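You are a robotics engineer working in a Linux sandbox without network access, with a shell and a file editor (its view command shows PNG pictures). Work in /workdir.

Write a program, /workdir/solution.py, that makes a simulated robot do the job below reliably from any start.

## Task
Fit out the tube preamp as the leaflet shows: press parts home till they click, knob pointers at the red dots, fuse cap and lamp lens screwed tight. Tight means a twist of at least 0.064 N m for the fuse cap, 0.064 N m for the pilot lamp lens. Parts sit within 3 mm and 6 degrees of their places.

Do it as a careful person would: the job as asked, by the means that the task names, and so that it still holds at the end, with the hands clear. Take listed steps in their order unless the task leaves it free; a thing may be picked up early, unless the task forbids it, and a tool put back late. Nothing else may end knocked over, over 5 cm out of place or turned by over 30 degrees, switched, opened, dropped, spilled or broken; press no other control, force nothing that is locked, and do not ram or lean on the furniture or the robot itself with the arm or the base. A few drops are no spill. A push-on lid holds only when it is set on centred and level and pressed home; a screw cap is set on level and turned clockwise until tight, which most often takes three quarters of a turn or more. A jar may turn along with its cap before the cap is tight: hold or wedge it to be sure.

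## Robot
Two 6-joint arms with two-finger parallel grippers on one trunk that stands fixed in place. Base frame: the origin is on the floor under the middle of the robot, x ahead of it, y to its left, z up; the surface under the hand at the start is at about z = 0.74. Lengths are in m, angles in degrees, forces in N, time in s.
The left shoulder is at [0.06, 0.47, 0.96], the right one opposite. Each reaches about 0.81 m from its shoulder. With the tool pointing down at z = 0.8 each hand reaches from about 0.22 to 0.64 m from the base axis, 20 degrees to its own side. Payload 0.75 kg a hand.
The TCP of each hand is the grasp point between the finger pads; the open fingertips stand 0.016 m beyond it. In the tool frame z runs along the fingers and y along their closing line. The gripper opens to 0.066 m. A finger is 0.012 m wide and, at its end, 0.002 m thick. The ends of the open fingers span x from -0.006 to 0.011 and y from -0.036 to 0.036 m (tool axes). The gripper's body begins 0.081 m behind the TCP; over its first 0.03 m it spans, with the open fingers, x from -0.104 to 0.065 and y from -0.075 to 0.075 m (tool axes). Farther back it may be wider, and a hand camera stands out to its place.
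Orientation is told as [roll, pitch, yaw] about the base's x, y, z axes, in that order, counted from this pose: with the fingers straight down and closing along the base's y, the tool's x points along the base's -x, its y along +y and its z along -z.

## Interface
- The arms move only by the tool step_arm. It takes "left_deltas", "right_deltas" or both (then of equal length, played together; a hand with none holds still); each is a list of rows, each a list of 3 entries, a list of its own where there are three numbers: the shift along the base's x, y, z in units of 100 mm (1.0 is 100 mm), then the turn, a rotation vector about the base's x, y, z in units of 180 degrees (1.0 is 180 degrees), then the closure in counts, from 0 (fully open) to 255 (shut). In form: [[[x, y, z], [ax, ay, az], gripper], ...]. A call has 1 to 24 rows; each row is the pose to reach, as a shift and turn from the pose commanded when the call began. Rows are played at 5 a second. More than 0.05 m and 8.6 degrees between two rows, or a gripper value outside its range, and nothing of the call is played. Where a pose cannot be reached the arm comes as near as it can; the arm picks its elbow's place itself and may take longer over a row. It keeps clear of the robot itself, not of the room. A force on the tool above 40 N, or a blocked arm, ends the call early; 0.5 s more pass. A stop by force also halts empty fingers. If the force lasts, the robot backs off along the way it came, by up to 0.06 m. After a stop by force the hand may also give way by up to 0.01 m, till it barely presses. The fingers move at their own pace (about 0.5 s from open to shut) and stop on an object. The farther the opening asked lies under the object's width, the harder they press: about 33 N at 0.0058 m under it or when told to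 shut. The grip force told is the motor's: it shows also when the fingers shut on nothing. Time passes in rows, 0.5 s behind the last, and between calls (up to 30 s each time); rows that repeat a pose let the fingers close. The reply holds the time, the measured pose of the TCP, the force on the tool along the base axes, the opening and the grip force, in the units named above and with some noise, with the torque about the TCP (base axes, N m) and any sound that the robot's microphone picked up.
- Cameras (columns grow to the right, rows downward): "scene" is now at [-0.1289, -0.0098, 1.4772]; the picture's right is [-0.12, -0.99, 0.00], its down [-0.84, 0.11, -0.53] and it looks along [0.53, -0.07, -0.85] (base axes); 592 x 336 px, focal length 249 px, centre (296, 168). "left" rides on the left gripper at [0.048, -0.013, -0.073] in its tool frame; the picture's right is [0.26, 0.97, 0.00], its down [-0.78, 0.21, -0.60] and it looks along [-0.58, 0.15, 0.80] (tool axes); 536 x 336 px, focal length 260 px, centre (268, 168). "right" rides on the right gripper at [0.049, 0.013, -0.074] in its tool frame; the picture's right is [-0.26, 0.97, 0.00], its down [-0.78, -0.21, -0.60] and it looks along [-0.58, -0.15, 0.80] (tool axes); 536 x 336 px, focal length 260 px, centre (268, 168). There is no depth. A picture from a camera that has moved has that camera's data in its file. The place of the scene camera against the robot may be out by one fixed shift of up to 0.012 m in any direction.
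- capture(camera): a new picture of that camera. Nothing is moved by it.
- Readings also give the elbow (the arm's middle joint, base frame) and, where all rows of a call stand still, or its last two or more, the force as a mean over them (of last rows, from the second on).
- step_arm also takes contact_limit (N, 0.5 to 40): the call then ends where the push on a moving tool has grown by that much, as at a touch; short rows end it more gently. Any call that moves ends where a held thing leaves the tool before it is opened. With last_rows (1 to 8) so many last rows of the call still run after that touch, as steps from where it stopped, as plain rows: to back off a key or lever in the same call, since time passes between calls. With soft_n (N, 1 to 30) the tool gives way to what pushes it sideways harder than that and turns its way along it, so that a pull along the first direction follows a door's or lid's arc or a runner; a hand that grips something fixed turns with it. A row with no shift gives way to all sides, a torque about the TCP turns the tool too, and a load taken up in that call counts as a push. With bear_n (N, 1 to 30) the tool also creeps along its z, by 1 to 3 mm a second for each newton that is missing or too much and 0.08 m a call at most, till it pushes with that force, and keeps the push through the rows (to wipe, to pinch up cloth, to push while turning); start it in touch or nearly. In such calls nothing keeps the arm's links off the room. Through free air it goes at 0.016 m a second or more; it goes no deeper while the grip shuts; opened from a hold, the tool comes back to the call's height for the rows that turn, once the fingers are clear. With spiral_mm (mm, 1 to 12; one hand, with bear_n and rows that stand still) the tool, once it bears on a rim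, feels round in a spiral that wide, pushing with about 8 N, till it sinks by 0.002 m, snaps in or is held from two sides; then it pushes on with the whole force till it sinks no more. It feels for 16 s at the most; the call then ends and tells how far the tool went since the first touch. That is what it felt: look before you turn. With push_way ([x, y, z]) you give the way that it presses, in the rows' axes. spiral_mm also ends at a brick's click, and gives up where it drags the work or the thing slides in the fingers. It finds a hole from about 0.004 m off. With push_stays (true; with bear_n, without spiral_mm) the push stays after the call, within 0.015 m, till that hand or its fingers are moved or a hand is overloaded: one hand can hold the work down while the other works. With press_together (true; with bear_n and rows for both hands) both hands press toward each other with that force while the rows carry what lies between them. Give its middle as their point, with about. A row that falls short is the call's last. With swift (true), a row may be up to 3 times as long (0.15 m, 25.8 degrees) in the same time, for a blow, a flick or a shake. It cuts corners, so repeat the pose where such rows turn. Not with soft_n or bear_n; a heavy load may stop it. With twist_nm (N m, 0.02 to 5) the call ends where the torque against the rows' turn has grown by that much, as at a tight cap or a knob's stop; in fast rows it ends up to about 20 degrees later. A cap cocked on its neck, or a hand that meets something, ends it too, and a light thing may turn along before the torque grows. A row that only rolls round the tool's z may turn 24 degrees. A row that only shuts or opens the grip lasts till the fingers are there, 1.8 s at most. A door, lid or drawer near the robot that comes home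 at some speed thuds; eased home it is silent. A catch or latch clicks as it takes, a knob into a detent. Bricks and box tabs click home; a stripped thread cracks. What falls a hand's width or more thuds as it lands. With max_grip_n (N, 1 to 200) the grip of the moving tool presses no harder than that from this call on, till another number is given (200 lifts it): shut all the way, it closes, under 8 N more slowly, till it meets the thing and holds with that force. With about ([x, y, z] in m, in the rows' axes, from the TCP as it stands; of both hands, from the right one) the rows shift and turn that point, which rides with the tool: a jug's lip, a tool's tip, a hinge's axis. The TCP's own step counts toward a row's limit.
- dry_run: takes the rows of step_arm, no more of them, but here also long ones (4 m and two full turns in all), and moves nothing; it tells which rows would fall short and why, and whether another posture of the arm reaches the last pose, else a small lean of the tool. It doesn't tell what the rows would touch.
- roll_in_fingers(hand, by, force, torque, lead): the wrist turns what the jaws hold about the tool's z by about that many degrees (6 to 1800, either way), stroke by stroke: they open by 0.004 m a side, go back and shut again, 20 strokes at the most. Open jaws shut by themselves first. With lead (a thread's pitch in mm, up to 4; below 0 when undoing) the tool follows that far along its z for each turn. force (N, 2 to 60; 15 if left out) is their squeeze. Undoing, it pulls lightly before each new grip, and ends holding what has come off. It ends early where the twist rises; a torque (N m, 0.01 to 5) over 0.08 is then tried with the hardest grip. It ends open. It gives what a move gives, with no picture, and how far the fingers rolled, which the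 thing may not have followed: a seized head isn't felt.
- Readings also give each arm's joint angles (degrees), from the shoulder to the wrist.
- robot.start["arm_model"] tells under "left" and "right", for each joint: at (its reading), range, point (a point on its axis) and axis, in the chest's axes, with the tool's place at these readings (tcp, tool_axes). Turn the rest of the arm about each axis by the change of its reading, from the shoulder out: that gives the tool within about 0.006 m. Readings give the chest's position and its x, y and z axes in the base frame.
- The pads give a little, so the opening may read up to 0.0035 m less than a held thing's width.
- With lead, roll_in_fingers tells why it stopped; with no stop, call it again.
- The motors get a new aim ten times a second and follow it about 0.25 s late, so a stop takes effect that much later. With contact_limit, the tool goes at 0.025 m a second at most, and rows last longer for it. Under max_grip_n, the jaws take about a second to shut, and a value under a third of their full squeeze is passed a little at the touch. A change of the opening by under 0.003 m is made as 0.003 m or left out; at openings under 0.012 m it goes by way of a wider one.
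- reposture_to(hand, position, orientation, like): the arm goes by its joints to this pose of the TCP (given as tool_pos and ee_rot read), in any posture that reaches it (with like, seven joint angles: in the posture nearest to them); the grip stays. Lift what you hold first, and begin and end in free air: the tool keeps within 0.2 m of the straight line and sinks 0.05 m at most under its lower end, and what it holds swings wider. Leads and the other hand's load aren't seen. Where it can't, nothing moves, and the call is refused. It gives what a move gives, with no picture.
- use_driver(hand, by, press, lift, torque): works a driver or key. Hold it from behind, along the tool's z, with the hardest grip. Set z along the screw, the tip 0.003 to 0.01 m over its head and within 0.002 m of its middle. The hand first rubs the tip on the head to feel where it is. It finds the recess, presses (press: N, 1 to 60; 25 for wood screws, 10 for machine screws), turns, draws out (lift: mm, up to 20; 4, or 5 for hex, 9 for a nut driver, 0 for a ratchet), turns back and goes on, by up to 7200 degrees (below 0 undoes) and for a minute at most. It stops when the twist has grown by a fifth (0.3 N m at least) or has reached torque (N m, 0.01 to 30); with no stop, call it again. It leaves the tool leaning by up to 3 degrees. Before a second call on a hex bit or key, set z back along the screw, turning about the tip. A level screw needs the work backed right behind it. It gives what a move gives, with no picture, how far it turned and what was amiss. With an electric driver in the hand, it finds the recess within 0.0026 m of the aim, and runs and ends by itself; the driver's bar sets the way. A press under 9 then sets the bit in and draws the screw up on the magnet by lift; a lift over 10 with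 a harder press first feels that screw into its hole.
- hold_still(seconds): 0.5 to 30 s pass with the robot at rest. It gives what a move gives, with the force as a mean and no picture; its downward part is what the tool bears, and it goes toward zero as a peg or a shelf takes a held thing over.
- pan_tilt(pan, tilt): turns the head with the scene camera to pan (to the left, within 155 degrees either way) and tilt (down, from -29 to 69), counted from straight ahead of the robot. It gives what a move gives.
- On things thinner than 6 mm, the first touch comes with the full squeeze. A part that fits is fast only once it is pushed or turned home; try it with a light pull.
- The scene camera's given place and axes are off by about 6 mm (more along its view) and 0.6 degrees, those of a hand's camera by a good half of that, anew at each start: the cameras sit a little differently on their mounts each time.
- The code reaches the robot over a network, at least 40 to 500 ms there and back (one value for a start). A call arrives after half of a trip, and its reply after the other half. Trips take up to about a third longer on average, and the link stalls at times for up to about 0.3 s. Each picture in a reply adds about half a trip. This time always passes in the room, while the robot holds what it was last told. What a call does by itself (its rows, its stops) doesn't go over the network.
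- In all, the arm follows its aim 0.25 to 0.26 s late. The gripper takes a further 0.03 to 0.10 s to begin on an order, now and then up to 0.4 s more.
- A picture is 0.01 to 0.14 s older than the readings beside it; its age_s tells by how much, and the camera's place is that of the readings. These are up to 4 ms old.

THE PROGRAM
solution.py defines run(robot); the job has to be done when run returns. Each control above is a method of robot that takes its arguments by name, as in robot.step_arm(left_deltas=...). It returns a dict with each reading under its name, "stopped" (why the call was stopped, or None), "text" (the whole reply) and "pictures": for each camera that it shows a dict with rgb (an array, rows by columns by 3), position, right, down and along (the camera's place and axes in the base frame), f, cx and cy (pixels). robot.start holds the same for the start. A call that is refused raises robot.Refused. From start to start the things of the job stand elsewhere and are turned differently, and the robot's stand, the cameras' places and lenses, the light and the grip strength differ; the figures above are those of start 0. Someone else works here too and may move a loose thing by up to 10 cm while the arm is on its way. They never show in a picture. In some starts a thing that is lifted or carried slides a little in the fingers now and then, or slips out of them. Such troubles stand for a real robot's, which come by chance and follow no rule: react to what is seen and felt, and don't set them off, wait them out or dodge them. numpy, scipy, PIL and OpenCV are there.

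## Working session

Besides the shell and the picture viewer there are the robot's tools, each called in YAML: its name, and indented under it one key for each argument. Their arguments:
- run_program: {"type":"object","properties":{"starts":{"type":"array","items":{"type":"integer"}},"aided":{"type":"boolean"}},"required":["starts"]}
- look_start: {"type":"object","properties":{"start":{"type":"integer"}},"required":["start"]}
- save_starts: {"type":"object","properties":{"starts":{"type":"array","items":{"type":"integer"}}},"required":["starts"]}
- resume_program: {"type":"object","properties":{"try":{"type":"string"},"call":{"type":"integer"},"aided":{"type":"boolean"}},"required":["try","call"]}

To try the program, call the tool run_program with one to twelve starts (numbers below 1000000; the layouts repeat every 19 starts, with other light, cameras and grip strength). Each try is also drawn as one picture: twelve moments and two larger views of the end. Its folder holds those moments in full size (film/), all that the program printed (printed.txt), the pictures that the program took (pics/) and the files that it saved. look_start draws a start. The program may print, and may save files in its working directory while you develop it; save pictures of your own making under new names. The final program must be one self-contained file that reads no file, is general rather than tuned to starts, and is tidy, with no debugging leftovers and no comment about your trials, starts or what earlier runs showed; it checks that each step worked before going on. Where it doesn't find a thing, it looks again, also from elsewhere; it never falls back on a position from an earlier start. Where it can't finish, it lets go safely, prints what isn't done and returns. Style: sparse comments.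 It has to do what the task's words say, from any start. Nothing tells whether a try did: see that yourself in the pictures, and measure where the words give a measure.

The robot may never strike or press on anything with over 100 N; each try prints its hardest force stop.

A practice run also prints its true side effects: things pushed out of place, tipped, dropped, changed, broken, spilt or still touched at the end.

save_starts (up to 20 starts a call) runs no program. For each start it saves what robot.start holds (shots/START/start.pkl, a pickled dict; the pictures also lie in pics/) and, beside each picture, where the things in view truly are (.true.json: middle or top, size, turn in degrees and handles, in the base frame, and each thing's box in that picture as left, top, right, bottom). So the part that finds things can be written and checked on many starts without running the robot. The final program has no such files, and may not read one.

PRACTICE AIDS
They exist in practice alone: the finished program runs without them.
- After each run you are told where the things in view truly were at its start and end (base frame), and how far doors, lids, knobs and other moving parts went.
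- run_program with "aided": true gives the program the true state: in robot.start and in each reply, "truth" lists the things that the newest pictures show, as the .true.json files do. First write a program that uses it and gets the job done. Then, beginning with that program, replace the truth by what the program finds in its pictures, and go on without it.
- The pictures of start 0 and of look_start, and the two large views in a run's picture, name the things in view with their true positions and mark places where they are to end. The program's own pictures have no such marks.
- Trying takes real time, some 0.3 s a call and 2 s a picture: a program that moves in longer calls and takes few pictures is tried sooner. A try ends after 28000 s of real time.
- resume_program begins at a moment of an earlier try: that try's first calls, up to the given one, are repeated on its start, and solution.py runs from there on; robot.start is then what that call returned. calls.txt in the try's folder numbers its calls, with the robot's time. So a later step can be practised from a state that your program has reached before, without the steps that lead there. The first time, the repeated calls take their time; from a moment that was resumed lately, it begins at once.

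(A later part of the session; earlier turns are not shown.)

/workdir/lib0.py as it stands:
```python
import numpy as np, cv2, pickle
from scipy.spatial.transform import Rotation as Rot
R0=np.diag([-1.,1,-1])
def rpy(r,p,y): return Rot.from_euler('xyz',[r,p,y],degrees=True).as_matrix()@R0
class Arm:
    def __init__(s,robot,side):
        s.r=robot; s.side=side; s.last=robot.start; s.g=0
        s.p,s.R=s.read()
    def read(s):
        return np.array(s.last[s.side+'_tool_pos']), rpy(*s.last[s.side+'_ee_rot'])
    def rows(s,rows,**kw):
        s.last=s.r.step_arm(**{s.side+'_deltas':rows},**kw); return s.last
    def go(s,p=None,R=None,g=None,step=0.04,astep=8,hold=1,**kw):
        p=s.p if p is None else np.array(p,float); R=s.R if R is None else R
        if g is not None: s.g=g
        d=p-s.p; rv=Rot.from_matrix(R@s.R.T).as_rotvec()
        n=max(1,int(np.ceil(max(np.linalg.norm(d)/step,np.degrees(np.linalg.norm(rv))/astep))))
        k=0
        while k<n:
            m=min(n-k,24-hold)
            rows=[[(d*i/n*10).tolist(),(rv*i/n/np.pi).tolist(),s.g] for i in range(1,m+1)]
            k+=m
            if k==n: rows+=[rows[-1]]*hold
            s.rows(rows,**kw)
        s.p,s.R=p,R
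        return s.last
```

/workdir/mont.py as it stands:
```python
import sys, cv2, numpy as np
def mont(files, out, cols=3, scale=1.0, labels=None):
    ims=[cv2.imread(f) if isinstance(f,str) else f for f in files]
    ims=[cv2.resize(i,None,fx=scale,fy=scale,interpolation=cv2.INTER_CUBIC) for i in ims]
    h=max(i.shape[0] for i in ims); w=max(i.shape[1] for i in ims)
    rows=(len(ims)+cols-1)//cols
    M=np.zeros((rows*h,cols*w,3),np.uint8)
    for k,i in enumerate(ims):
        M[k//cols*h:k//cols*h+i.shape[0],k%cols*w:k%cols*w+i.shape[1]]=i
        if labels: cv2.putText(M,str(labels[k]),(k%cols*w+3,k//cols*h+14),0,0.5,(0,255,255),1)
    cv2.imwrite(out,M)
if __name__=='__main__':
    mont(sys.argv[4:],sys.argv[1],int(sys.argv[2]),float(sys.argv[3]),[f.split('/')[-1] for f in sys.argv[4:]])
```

View /workdir/v/a.png

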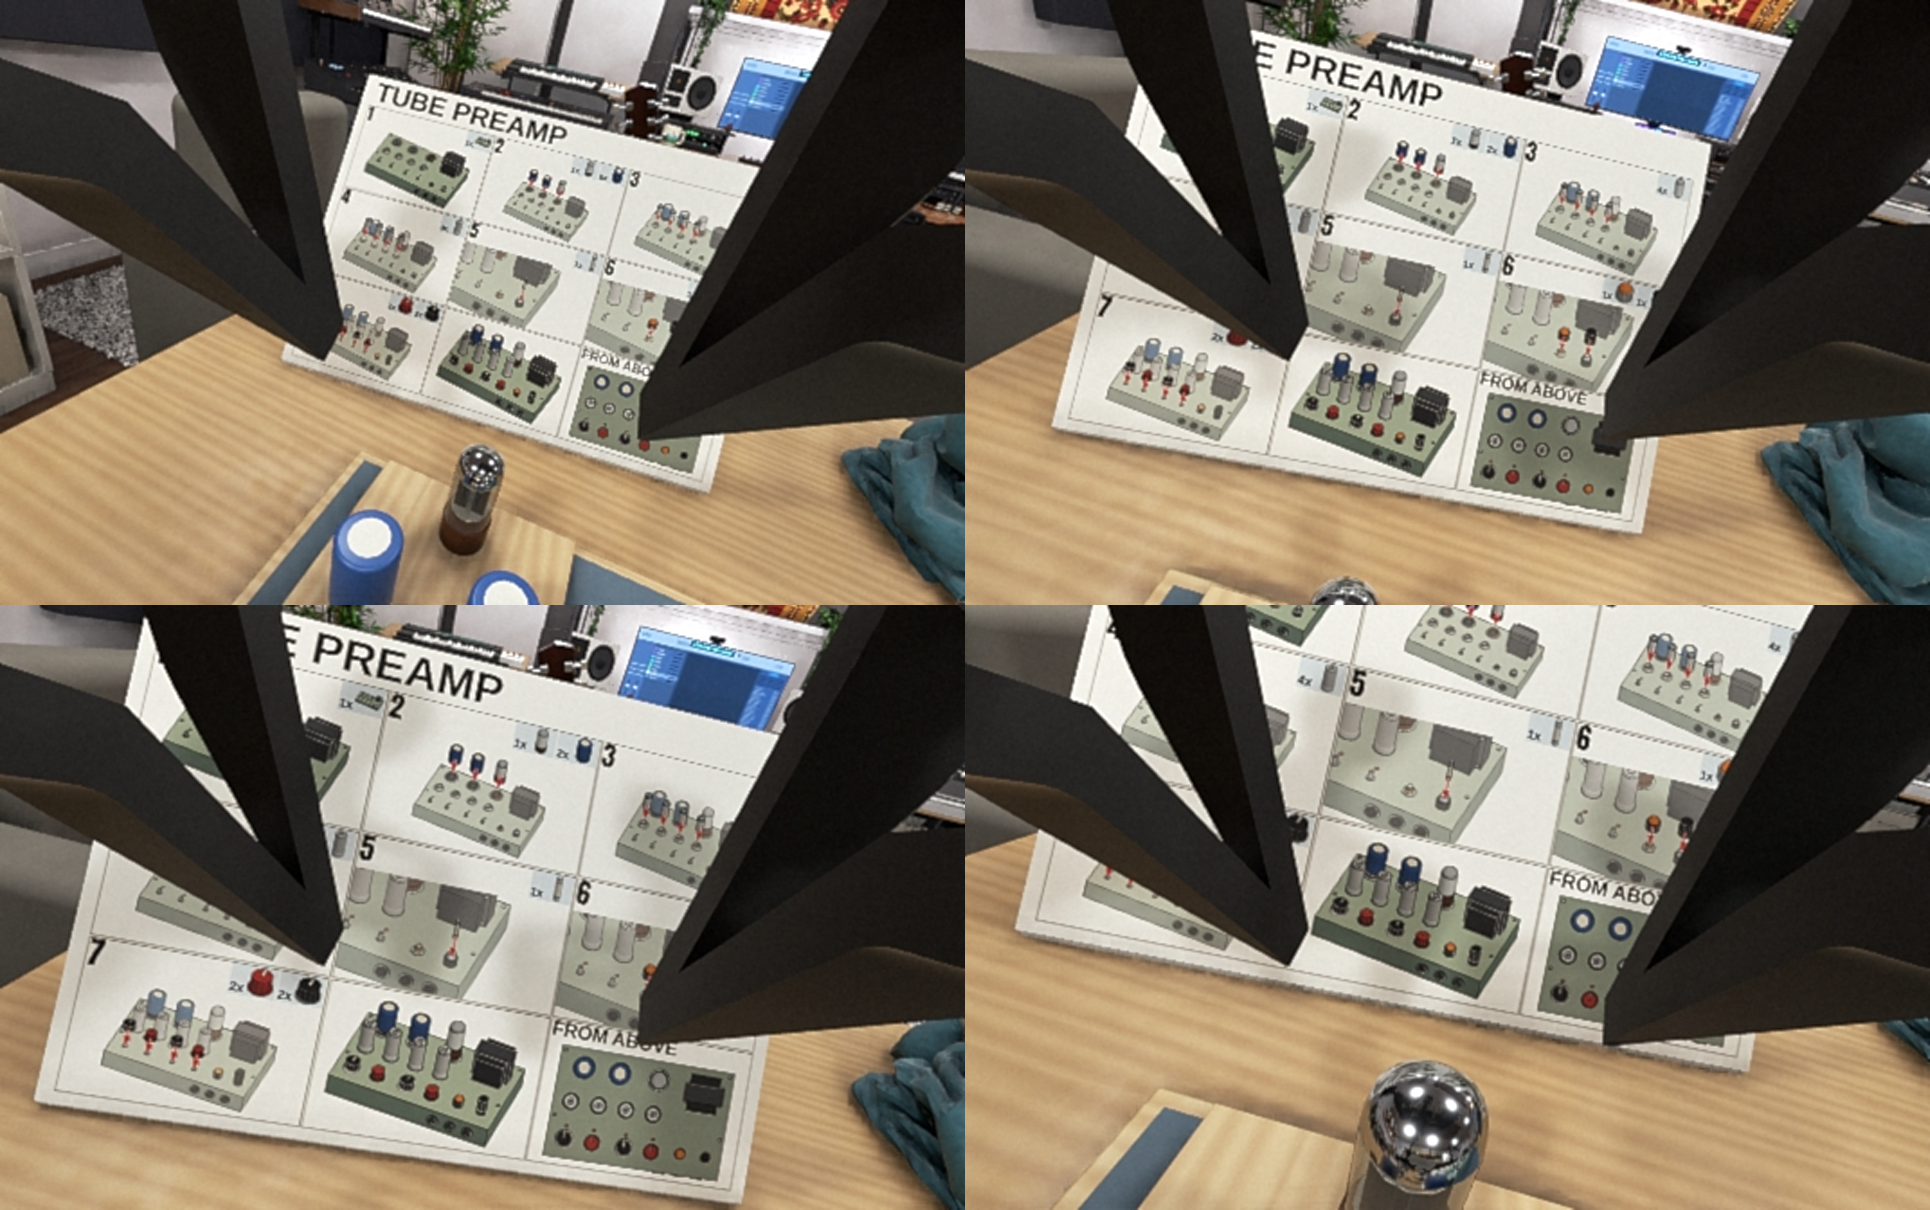

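```bash
cd /workdir; cat > kin.py <<'E'
import numpy as np, pickle
from scipy.spatial.transform import Rotation as Rot
from lib0 import rpy
class Kin:
    def __init__(s,start,side):
        m=start['arm_model'][side]; k=[0,1,3,4,5,6]
        s.q0=np.radians(m['at'])[k]; s.lim=np.radians(m['range'])[k]
        s.pt=np.array(m['point'])[k]+start['chest position']; s.ax=np.array(m['axis'])[k]
        s.ax/=np.linalg.norm(s.ax,axis=1)[:,None]
        s.tcp=np.array(m['tcp'])+start['chest position']; s.Rt=np.array(m['tool_axes']).T
        u,_,v=np.linalg.svd(s.Rt); s.Rt=u@v
    def fk(s,q):
        R=np.eye(3); t=np.zeros(3); P=[];A=[]
        for i in range(6):
            P.append(R@s.pt[i]+t); A.append(R@s.ax[i])
            Ri=Rot.from_rotvec(s.ax[i]*(q[i]-s.q0[i])).as_matrix()
            t=R@(s.pt[i]-Ri@s.pt[i])+t; R=R@Ri
        p=R@s.tcp+t; P=np.array(P);A=np.array(A)
        return p,R@s.Rt,np.vstack([np.cross(A,p-P).T,A.T])
    def ik(s,p,R,q=None):
        q=s.q0.copy() if q is None else q.copy()
        for _ in range(100):
            pp,RR,J=s.fk(q); e=np.r_[p-pp,Rot.from_matrix(R@RR.T).as_rotvec()]
            if np.abs(e).max()<1e-5: break
            d=np.linalg.solve(J.T@J+1e-4*np.eye(6),J.T@e); d*=min(1,0.3/np.abs(d).max())
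            q=np.clip(q+d,s.lim[:,0],s.lim[:,1])
        return q,np.linalg.norm(e[:3]),np.linalg.norm(e[3:])
if __name__=='__main__':
    st=pickle.load(open('shots/2/start.pkl','rb'))
    np.set_printoptions(precision=3,suppress=True)
    for side,pts in (('left',[(.682,.318,.82),(.682,.318,.92),(.58,.0,.88),(.58,.0,.93),(.58,.15,.9),(.53,-.02,.86),(.53,-.02,.93),(.489,.35,.8)]),('right',[(.679,-.165,.8),(.679,-.165,.92),(.53,.17,.86),(.53,.17,.93),(.53,.17,.96),(.47,.17,.82),(.47,.17,.9),(.47,-.08,.82)])):
        K=Kin(st,side)
        for p in pts:
            q,e,er=K.ik(np.array(p),rpy(0,0,0)); print(side,p,np.degrees(q).round(),round(e,4),round(er,4))
E
python3 kin.py
```

```text
left (0.682, 0.318, 0.82) [14. 64. 20.  0. 91. 14.] 0.082 0.1406
left (0.682, 0.318, 0.92) [ 14.  61.  19.   0. 100.  14.] 0.0556 0.0025
left (0.58, 0.0, 0.88) [42. 62. 19.  0. 95. 42.] 0.0999 0.0777
left (0.58, 0.0, 0.93) [42. 61. 19.  0. 99. 42.] 0.1164 0.0051
left (0.58, 0.15, 0.9) [32. 62. 19.  0. 99. 32.] 0.0212 0.0088
left (0.53, -0.02, 0.86) [46. 62. 20.  0. 93. 46.] 0.0804 0.0918
left (0.53, -0.02, 0.93) [ 46.  61.  19.   0. 100.  46.] 0.0952 0.0042
left (0.489, 0.35, 0.8) [16. 32. 96.  0. 52. 16.] 0.0 0.0
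right (0.679, -0.165, 0.8) [26. 70.  3.  0. 96. 26.] 0.1071 0.1654
right (0.679, -0.165, 0.92) [26. 58. 27.  0. 95. 26.] 0.1009 0.0082
right (0.53, 0.17, 0.86) [54. 62. 22.  0. 90. 54.] 0.1813 0.1172
right (0.53, 0.17, 0.93) [54. 61. 22.  0. 96. 54.] 0.2053 0.0091
right (0.53, 0.17, 0.96) [54. 59. 22.  0. 98. 54.] 0.212 0.0092
right (0.47, 0.17, 0.82) [57. 62. 22.  0. 87. 57.] 0.1521 0.1673
right (0.47, 0.17, 0.9) [57. 62. 22.  0. 94. 57.] 0.1605 0.043
right (0.47, -0.08, 0.82) [44. 53. 51.  0. 76. 44.] 0.0 0.0
```

```bash
cd /workdir; cat > lib0.py <<'E'
import numpy as np, cv2, pickle
from scipy.spatial.transform import Rotation as Rot
np.set_printoptions(precision=4,suppress=True,linewidth=160)
R0=np.diag([-1.,1,-1])
def rpy(r,p,y): return Rot.from_euler('xyz',[r,p,y],degrees=True).as_matrix()@R0
def ori(az,tilt,roll=0):
    return Rot.from_euler('ZYZ',[az,-tilt,roll],degrees=True).as_matrix()@R0
class Kin:
    def __init__(s,start,side):
        m=start['arm_model'][side]; k=[0,1,3,4,5,6]
        s.q0=np.radians(m['at'])[k]; s.lim=np.radians(m['range'])[k]
        s.pt=np.array(m['point'])[k]+start['chest position']; s.ax=np.array(m['axis'])[k]
        s.ax/=np.linalg.norm(s.ax,axis=1)[:,None]
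        s.tcp=np.array(m['tcp'])+start['chest position']; s.Rt=np.array(m['tool_axes']).T
        u,_,v=np.linalg.svd(s.Rt); s.Rt=u@v
    def fk(s,q):
        R=np.eye(3); t=np.zeros(3); P=[];A=[]
        for i in range(6):
            P.append(R@s.pt[i]+t); A.append(R@s.ax[i])
            Ri=cv2.Rodrigues(s.ax[i]*(q[i]-s.q0[i]))[0]
            t=R@(s.pt[i]-Ri@s.pt[i])+t; R=R@Ri
        p=R@s.tcp+t; P=np.array(P);A=np.array(A)
        return p,R@s.Rt,np.vstack([np.cross(A,p-P).T,A.T])
    def ik(s,p,R,q=None):
        q=s.q0.copy() if q is None else q.copy()
        for _ in range(100):
            pp,RR,J=s.fk(q); e=np.r_[p-pp,Rot.from_matrix(R@RR.T).as_rotvec()]
            if np.abs(e).max()<1e-5: break
            d=np.linalg.solve(J.T@J+1e-5*np.eye(6),J.T@e); d*=min(1,0.3/np.abs(d).max())
            q=np.clip(q+d,s.lim[:,0],s.lim[:,1]); q[2]=max(q[2],np.radians(22))
        return q,np.linalg.norm(e[:3]),np.linalg.norm(e[3:])
class Arm:
    def __init__(s,robot,side):
        s.r=robot; s.side=side; s.last=robot.start; s.g=0
        s.K=Kin(robot.start if 'arm_model' in robot.start else pickle.load(open('/workdir/shots/2/start.pkl','rb')),side)
        s.p,s.R=s.read(); s.sg=1 if side=='left' else -1
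    def read(s):
        return np.array(s.last[s.side+'_tool_pos']), rpy(*s.last[s.side+'_ee_rot'])
    def q(s): return np.radians(s.last[s.side+'_joint angles'])[[0,1,3,4,5,6]]
    def az(s,p): return np.degrees(np.arctan2(p[1]-.47*s.sg,p[0]-.06))
    def rows(s,rows,**kw):
        s.last=s.r.step_arm(**{s.side+'_deltas':rows},**kw)
        t=[l for l in s.last['text'].split('\n') if l.split(':')[0] not in s.last and 'joints allow' not in l]
        if s.last['stopped'] or t: print('STOP',s.last['stopped'],t)
        return s.last
    def play(s,poses,hold=1,**kw):
        while poses:
            c,poses=poses[:24-hold],poses[24-hold:]
            rows=[[((p-s.p)*10).tolist(),(Rot.from_matrix(R@s.R.T).as_rotvec()/np.pi).tolist(),s.g] for p,R in c]
            if not poses: rows+=[rows[-1]]*hold
            s.rows(rows,**kw); s.p,s.R=c[-1]
        return s.last
    def go(s,p=None,R=None,g=None,step=0.04,astep=8,hold=1,**kw):
        p=s.p if p is None else np.array(p,float); R=s.R if R is None else R
        if g is not None: s.g=g
        d=p-s.p; rv=Rot.from_matrix(R@s.R.T).as_rotvec()
        n=max(1,int(np.ceil(max(np.linalg.norm(d)/step,np.degrees(np.linalg.norm(rv))/astep))))
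        return s.play([(s.p+d*i/n,cv2.Rodrigues(rv*i/n)[0]@s.R) for i in range(1,n+1)],hold,**kw)
    def goj(s,p,R,q6=0):
        p=np.array(p,float)
        q0=s.K.ik(s.p,s.R,s.q())[0]
        q1,e,er=s.K.ik(p,R,np.radians([-s.sg*s.az(p),20,80,0,60,q6]))
        if e>1e-3 or er>1e-2: print('unreachable',p,e,er); return
        n=1
        while True:
            P=[s.K.fk(q0+(q1-q0)*i/n)[:2] for i in range(n+1)]
            if all(np.linalg.norm(a[0]-b[0])<.04 and Rot.from_matrix(a[1]@b[1].T).magnitude()<.14 for a,b in zip(P,P[1:])): break
            n+=1
        return s.play(P[1:])
E
cat > t.py <<'E'
from lib0 import *
st=pickle.load(open('shots/2/start.pkl','rb'))
for side in ('left','right'):
    K=Kin(st,side); sg=1 if side=='left' else -1
    for roll in (0,170,-170):
        p=np.array([.5,.08*sg,.93]); az=np.degrees(np.arctan2(p[1]-.47*sg,p[0]-.06))
        for q6 in (0,170,-170):
            q,e,er=K.ik(p,ori(az,36,roll),np.radians([-sg*az,20,80,0,60,q6])); print(side,roll,q6,np.degrees(q).round(),round(e,4),round(er,3))
E
python3 t.py
```

```text
left 0 0 [42. 27. 84. -0. 33. -0.] 0.0 0.0
left 0 170 [42. 27. 84. -0. 33. -0.] 0.0 0.0
left 0 -170 [42. 27. 84. -0. 33. -0.] 0.0 0.0
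left 170 0 [ 42.  27.  84.  -0.  33. 170.] 0.0 0.0
left 170 170 [ 42.  27.  84.  -0.  33. 170.] 0.0 0.0
left 170 -170 [  42.   27.   84.   -0.   33. -175.] 0.0 0.262
left -170 0 [  42.   27.   84.   -0.   33. -170.] 0.0 0.0
left -170 170 [ 42.  27.  84.  -0.  33. 175.] 0.0 0.262
left -170 -170 [  42.   27.   84.   -0.   33. -170.] 0.0 0.0
right 0 0 [42. 27. 84. -0. 33. -0.] 0.0 0.0
right 0 170 [42. 27. 84. -0. 33. -0.] 0.0 0.0
right 0 -170 [42. 27. 84. -0. 33. -0.] 0.0 0.0
right 170 0 [  42.   27.   84.   -0.   33. -170.] 0.0 0.0
right 170 170 [ 42.  27.  84.  -0.  33. 175.] 0.0 0.262
right 170 -170 [  42.   27.   84.   -0.   33. -170.] 0.0 0.0
right -170 0 [ 42.  27.  84.  -0.  33. 170.] 0.0 0.0
right -170 170 [ 42.  27.  84.  -0.  33. 170.] 0.0 0.0
right -170 -170 [  42.   27.   84.   -0.   33. -175.] 0.0 0.262
```

```bash
cd /workdir; cat lib0.py > solution.py; cat >> solution.py <<'E'
def run(robot):
    L=Arm(robot,'left'); R=Arm(robot,'right')
    log=[]
    def cap(A):
        r=robot.capture(camera=A.side); log.append((A.side,{k:v for k,v in A.last.items() if k!='pictures'},r)); print(len(log)-1,A.side,A.p,A.read()[0],[t['name'] for t in r['truth']][-3:] if isinstance(r['truth'],list) else r['truth'].keys())
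    R.goj([0.35,-0.4,1.0],ori(0,0))
    A=L
    for p in ([.52,.31,.97],[.63,.31,.95],[.5,.15,.93],[.56,.14,.89],[.48,.15,.86],[.56,.05,.89],[.48,.05,.86]):
        A.goj(p,ori(A.az(p),36,170),170); cap(A)
    A.goj([.4,.3,1.0],ori(-20,20,0))
    for p,t in (([.44,.34,.84],30),([.56,.325,.87],20),([.45,.16,.86],20),([.50,.10,.86],20)):
        A.goj(p,ori(A.az(p),t,0)); cap(A)
    A.goj([.4,.4,1.0],ori(0,0,0))
    A=R
    for p in ([.5,-.23,.95],[.51,-.22,.84],[.63,-.2,.9],[.52,-.28,.82],[.48,-.05,.87],[.5,.0,.92]):
        A.goj(p,ori(A.az(p),36,-170),170); cap(A)
    A.goj([.4,-.3,1.0],ori(20,20,0))
    for p,t in (([.45,-.28,.81],20),([.53,-.29,.82],20),([.46,-.2,.81],20),([.57,-.2,.83],30),([.45,-.08,.84],20),([.45,.0,.85],25)):
        A.goj(p,ori(A.az(p),t,0)); cap(A)
    A.goj([.4,-.4,1.0],ori(0,0,0))
    pickle.dump(log,open('log.pkl','wb'))
E
```

```text
(no output)
```

run_program:
  starts: [2]
  aided: true

```text
start 2: the program ran to its end; ended at 64 s after 51 calls; force stops 0; side effects: none; picture: runs/004_start2/film.png
truly, at the start (base frame, m): preamp chassis middle [0.529, 0.05, 0.808], turned -90.0 degrees; small vacuum tube middle [0.489, 0.35, 0.788], turned -90.0 degrees; tube shield middle [0.679, -0.165, 0.783], turned -90.0 degrees; small vacuum tube middle [0.489, 0.285, 0.788], turned -90.0 degrees; tube shield middle [0.679, -0.225, 0.783], turned -90.0 degrees; small vacuum tube middle [0.549, 0.35, 0.788], turned -90.0 degrees; tube shield middle [0.617, -0.165, 0.783], turned -90.0 degrees; small vacuum tube middle [0.549, 0.285, 0.788], turned -90.0 degrees; tube shield middle [0.617, -0.225, 0.783], turned -90.0 degrees; input transformer middle [0.619, 0.355, 0.788], turned -90.0 degrees; input transformer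 middle [0.619, 0.28, 0.788], turned -90.0 degrees; large rectifier tube middle [0.682, 0.318, 0.8], turned -90.0 degrees; gain knob middle [0.544, -0.165, 0.761], turned -90.0 degrees; level knob middle [0.544, -0.225, 0.761], turned -90.0 degrees; gain knob middle [0.479, -0.165, 0.761], turned -90.0 degrees; level knob middle [0.479, -0.225, 0.761], turned -90.0 degrees
truly, at the end (base frame, m): preamp chassis middle [0.529, 0.05, 0.808], turned -90.0 degrees; ceramic fuse middle [0.479, -0.285, 0.768], turned -90.0 degrees; small vacuum tube middle [0.489, 0.35, 0.788], turned -90.0 degrees; tube shield middle [0.679, -0.165, 0.783], turned -90.0 degrees; small vacuum tube middle [0.489, 0.285, 0.788], turned -90.0 degrees; tube shield middle [0.679, -0.225, 0.783], turned -90.0 degrees; small vacuum tube middle [0.549, 0.35, 0.788], turned -90.0 degrees; tube shield middle [0.617, -0.165, 0.783], turned -90.0 degrees; small vacuum tube middle [0.549, 0.285, 0.788], turned -90.0 degrees; tube shield middle [0.617, -0.225, 0.783], turned -90.0 degrees; input transformer middle [0.619, 0.355, 0.788], turned -90.0 degrees; input transformer middle [0.619, 0.28, 0.788], turned -90.0 degrees; large rectifier tube middle [0.682, 0.318, 0.8], turned -90.0 degrees; gain knob middle [0.544, -0.165, 0.761], turned -90.0 degrees; level knob middle [0.544, -0.225, 0.761], turned -90.0 degrees; gain knob middle [0.479, -0.165, 0.761], turned -90.0 degrees
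0 left [0.52 0.31 0.97] [0.5186 0.3096 0.9628] ['level knob', 'gain knob', 'level knob']
1 left [0.63 0.31 0.95] [0.6272 0.3104 0.9478] ['level knob', 'gain knob', 'level knob']
2 left [0.5  0.15 0.93] [0.4995 0.1502 0.9189] ['level knob', 'gain knob', 'level knob']
3 left [0.56 0.14 0.89] [0.5571 0.1417 0.8891] ['level knob', 'gain knob', 'level knob']
4 left [0.48 0.15 0.86] [0.4784 0.1527 0.8496] ['level knob', 'gain knob', 'level knob']
5 left [0.56 0.05 0.89] [0.5581 0.0535 0.8878] ['level knob', 'gain knob', 'level knob']
6 left [0.48 0.05 0.86] [0.4775 0.0539 0.8462] ['level knob', 'gain knob', 'level knob']
7 left [0.44 0.34 0.84] [0.4393 0.3407 0.8454] ['level knob', 'gain knob', 'level knob']
8 left [0.56  0.325 0.87 ] [0.5557 0.324  0.8698] ['level knob', 'gain knob', 'level knob']
9 left [0.45 0.16 0.86] [0.4472 0.1617 0.8515] ['level knob', 'gain knob', 'level knob']
10 left [0.5  0.1  0.86] [0.4966 0.1036 0.8584] ['level knob', 'gain knob', 'level knob']
11 right [ 0.5  -0.23  0.95] [ 0.497  -0.2329  0.9513] ['gain knob', 'level knob', 'gain knob']
12 right [ 0.51 -0.22  0.84] [ 0.5104 -0.221   0.8462] ['level knob', 'gain knob', 'level knob']
13 right [ 0.63 -0.2   0.9 ] [ 0.6265 -0.2007  0.8981] ['level knob', 'gain knob', 'level knob']
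14 right [ 0.52 -0.28  0.82] [ 0.5166 -0.2816  0.8137] ['gain knob', 'level knob', 'fuse cap']
15 right [ 0.48 -0.05  0.87] [ 0.4766 -0.0527  0.8704] ['gain knob', 'level knob', 'fuse cap']
16 right [ 0.5  -0.    0.92] [ 0.498  -0.0027  0.9178] ['level knob', 'fuse cap', 'tube preamp work board']
17 right [ 0.45 -0.28  0.81] [ 0.4489 -0.2795  0.8184] ['gain knob', 'level knob', 'gain knob']
18 right [ 0.53 -0.29  0.82] [ 0.5245 -0.291   0.8224] ['level knob', 'gain knob', 'level knob']
19 right [ 0.46 -0.2   0.81] [ 0.4563 -0.2018  0.8047] ['gain knob', 'level knob', 'gain knob']
20 right [ 0.57 -0.2   0.83] [ 0.5654 -0.202   0.8307] ['level knob', 'gain knob', 'level knob']
21 right [ 0.45 -0.08  0.84] [ 0.44   -0.0823  0.8284] ['gain knob', 'level knob', 'fuse cap']
22 right [ 0.45 -0.    0.85] [ 0.4463 -0.0031  0.8497] ['level knob', 'fuse cap', 'tube preamp work board']
```

```bash
cd /workdir; python3 -c "
from mont import *
import pickle
log=pickle.load(open('runs/004_start2/log.pkl','rb'))
ims=[l[2]['pictures'][l[0]]['rgb'][...,::-1].copy() for l in log]
mont(ims[:6],'v/a.png',2,1.8,list(range(6)))
mont([ims[i] for i in (11,12,13,14,15,16)],'v/b.png',2,1.8,list(range(11,17)))
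mont([cv2.rotate(ims[i],cv2.ROTATE_180) for i in (7,8,9,10)],'v/c.png',2,1.8,list(range(7,11)))
mont([cv2.rotate(ims[i],cv2.ROTATE_180) for i in range(17,23)],'v/d.png',2,1.8,list(range(17,23)))
seen={}
for l in log:
    for t in l[2]['truth']:
        seen[(t['name'],tuple(t['centre']))]=t
for t in seen.values(): print(t)
"
```

```text
{'name': 'preamp chassis', 'centre': [0.529, 0.05, 0.808], 'size': [0.32, 0.19, 0.112], 'yaw': -90.0, 'tilt': 0, 'foot_top_z': [0.752, 0.864]}
{'name': 'small vacuum tube', 'centre': [0.489, 0.35, 0.788], 'size': [0.021, 0.021, 0.058], 'yaw': -90.0, 'tilt': 0, 'foot_top_z': [0.759, 0.817]}
{'name': 'tube shield', 'centre': [0.679, -0.165, 0.783], 'size': [0.026, 0.025, 0.063], 'yaw': -90.0, 'tilt': 0, 'foot_top_z': [0.752, 0.815]}
{'name': 'small vacuum tube', 'centre': [0.489, 0.285, 0.788], 'size': [0.021, 0.021, 0.058], 'yaw': -90.0, 'tilt': 0, 'foot_top_z': [0.759, 0.817]}
{'name': 'tube shield', 'centre': [0.679, -0.225, 0.783], 'size': [0.026, 0.025, 0.063], 'yaw': -90.0, 'tilt': 0, 'foot_top_z': [0.752, 0.815]}
{'name': 'small vacuum tube', 'centre': [0.549, 0.35, 0.788], 'size': [0.021, 0.021, 0.058], 'yaw': -90.0, 'tilt': 0, 'foot_top_z': [0.759, 0.817]}
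{'name': 'tube shield', 'centre': [0.617, -0.165, 0.783], 'size': [0.026, 0.025, 0.063], 'yaw': -90.0, 'tilt': 0, 'foot_top_z': [0.752, 0.815]}
{'name': 'small vacuum tube', 'centre': [0.549, 0.285, 0.788], 'size': [0.021, 0.021, 0.058], 'yaw': -90.0, 'tilt': 0, 'foot_top_z': [0.759, 0.817]}
{'name': 'tube shield', 'centre': [0.617, -0.225, 0.783], 'size': [0.026, 0.025, 0.063], 'yaw': -90.0, 'tilt': 0, 'foot_top_z': [0.752, 0.815]}
{'name': 'input transformer', 'centre': [0.619, 0.355, 0.788], 'size': [0.036, 0.036, 0.059], 'yaw': -90.0, 'tilt': 0, 'foot_top_z': [0.759, 0.818]}
{'name': 'input transformer', 'centre': [0.619, 0.28, 0.788], 'size': [0.036, 0.036, 0.059], 'yaw': -90.0, 'tilt': 0, 'foot_top_z': [0.759, 0.818]}
{'name': 'large rectifier tube', 'centre': [0.682, 0.318, 0.8], 'size': [0.032, 0.032, 0.082], 'yaw': -90.0, 'tilt': 0, 'foot_top_z': [0.759, 0.84]}
{'name': 'gain knob', 'centre': [0.544, -0.165, 0.761], 'size': [0.032, 0.032, 0.019], 'yaw': -90.0, 'tilt': 0, 'foot_top_z': [0.752, 0.771]}
{'name': 'level knob', 'centre': [0.544, -0.225, 0.761], 'size': [0.028, 0.028, 0.019], 'yaw': -90.0, 'tilt': 0, 'foot_top_z': [0.752, 0.771]}
{'name': 'gain knob', 'centre': [0.479, -0.165, 0.761], 'size': [0.032, 0.032, 0.019], 'yaw': -90.0, 'tilt': 0, 'foot_top_z': [0.752, 0.771]}
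{'name': 'level knob', 'centre': [0.479, -0.225, 0.761], 'size': [0.028, 0.028, 0.019], 'yaw': -90.0, 'tilt': 0, 'foot_top_z': [0.752, 0.771]}
{'name': 'ceramic fuse', 'centre': [0.479, -0.285, 0.768], 'size': [0.006, 0.006, 0.032], 'yaw': -90.0, 'tilt': 0, 'foot_top_z': [0.752, 0.784]}
{'name': 'fuse cap', 'centre': [0.544, -0.285, 0.764], 'size': [0.021, 0.021, 0.024], 'yaw': -90.0, 'tilt': 0, 'foot_top_z': [0.752, 0.776]}
{'name': 'tube preamp work board', 'centre': [0.574, 0.05, 0.753], 'size': [0.74, 0.3, 0.026], 'yaw': -90.0, 'tilt': 0, 'foot_top_z': [0.74, 0.766]}
```

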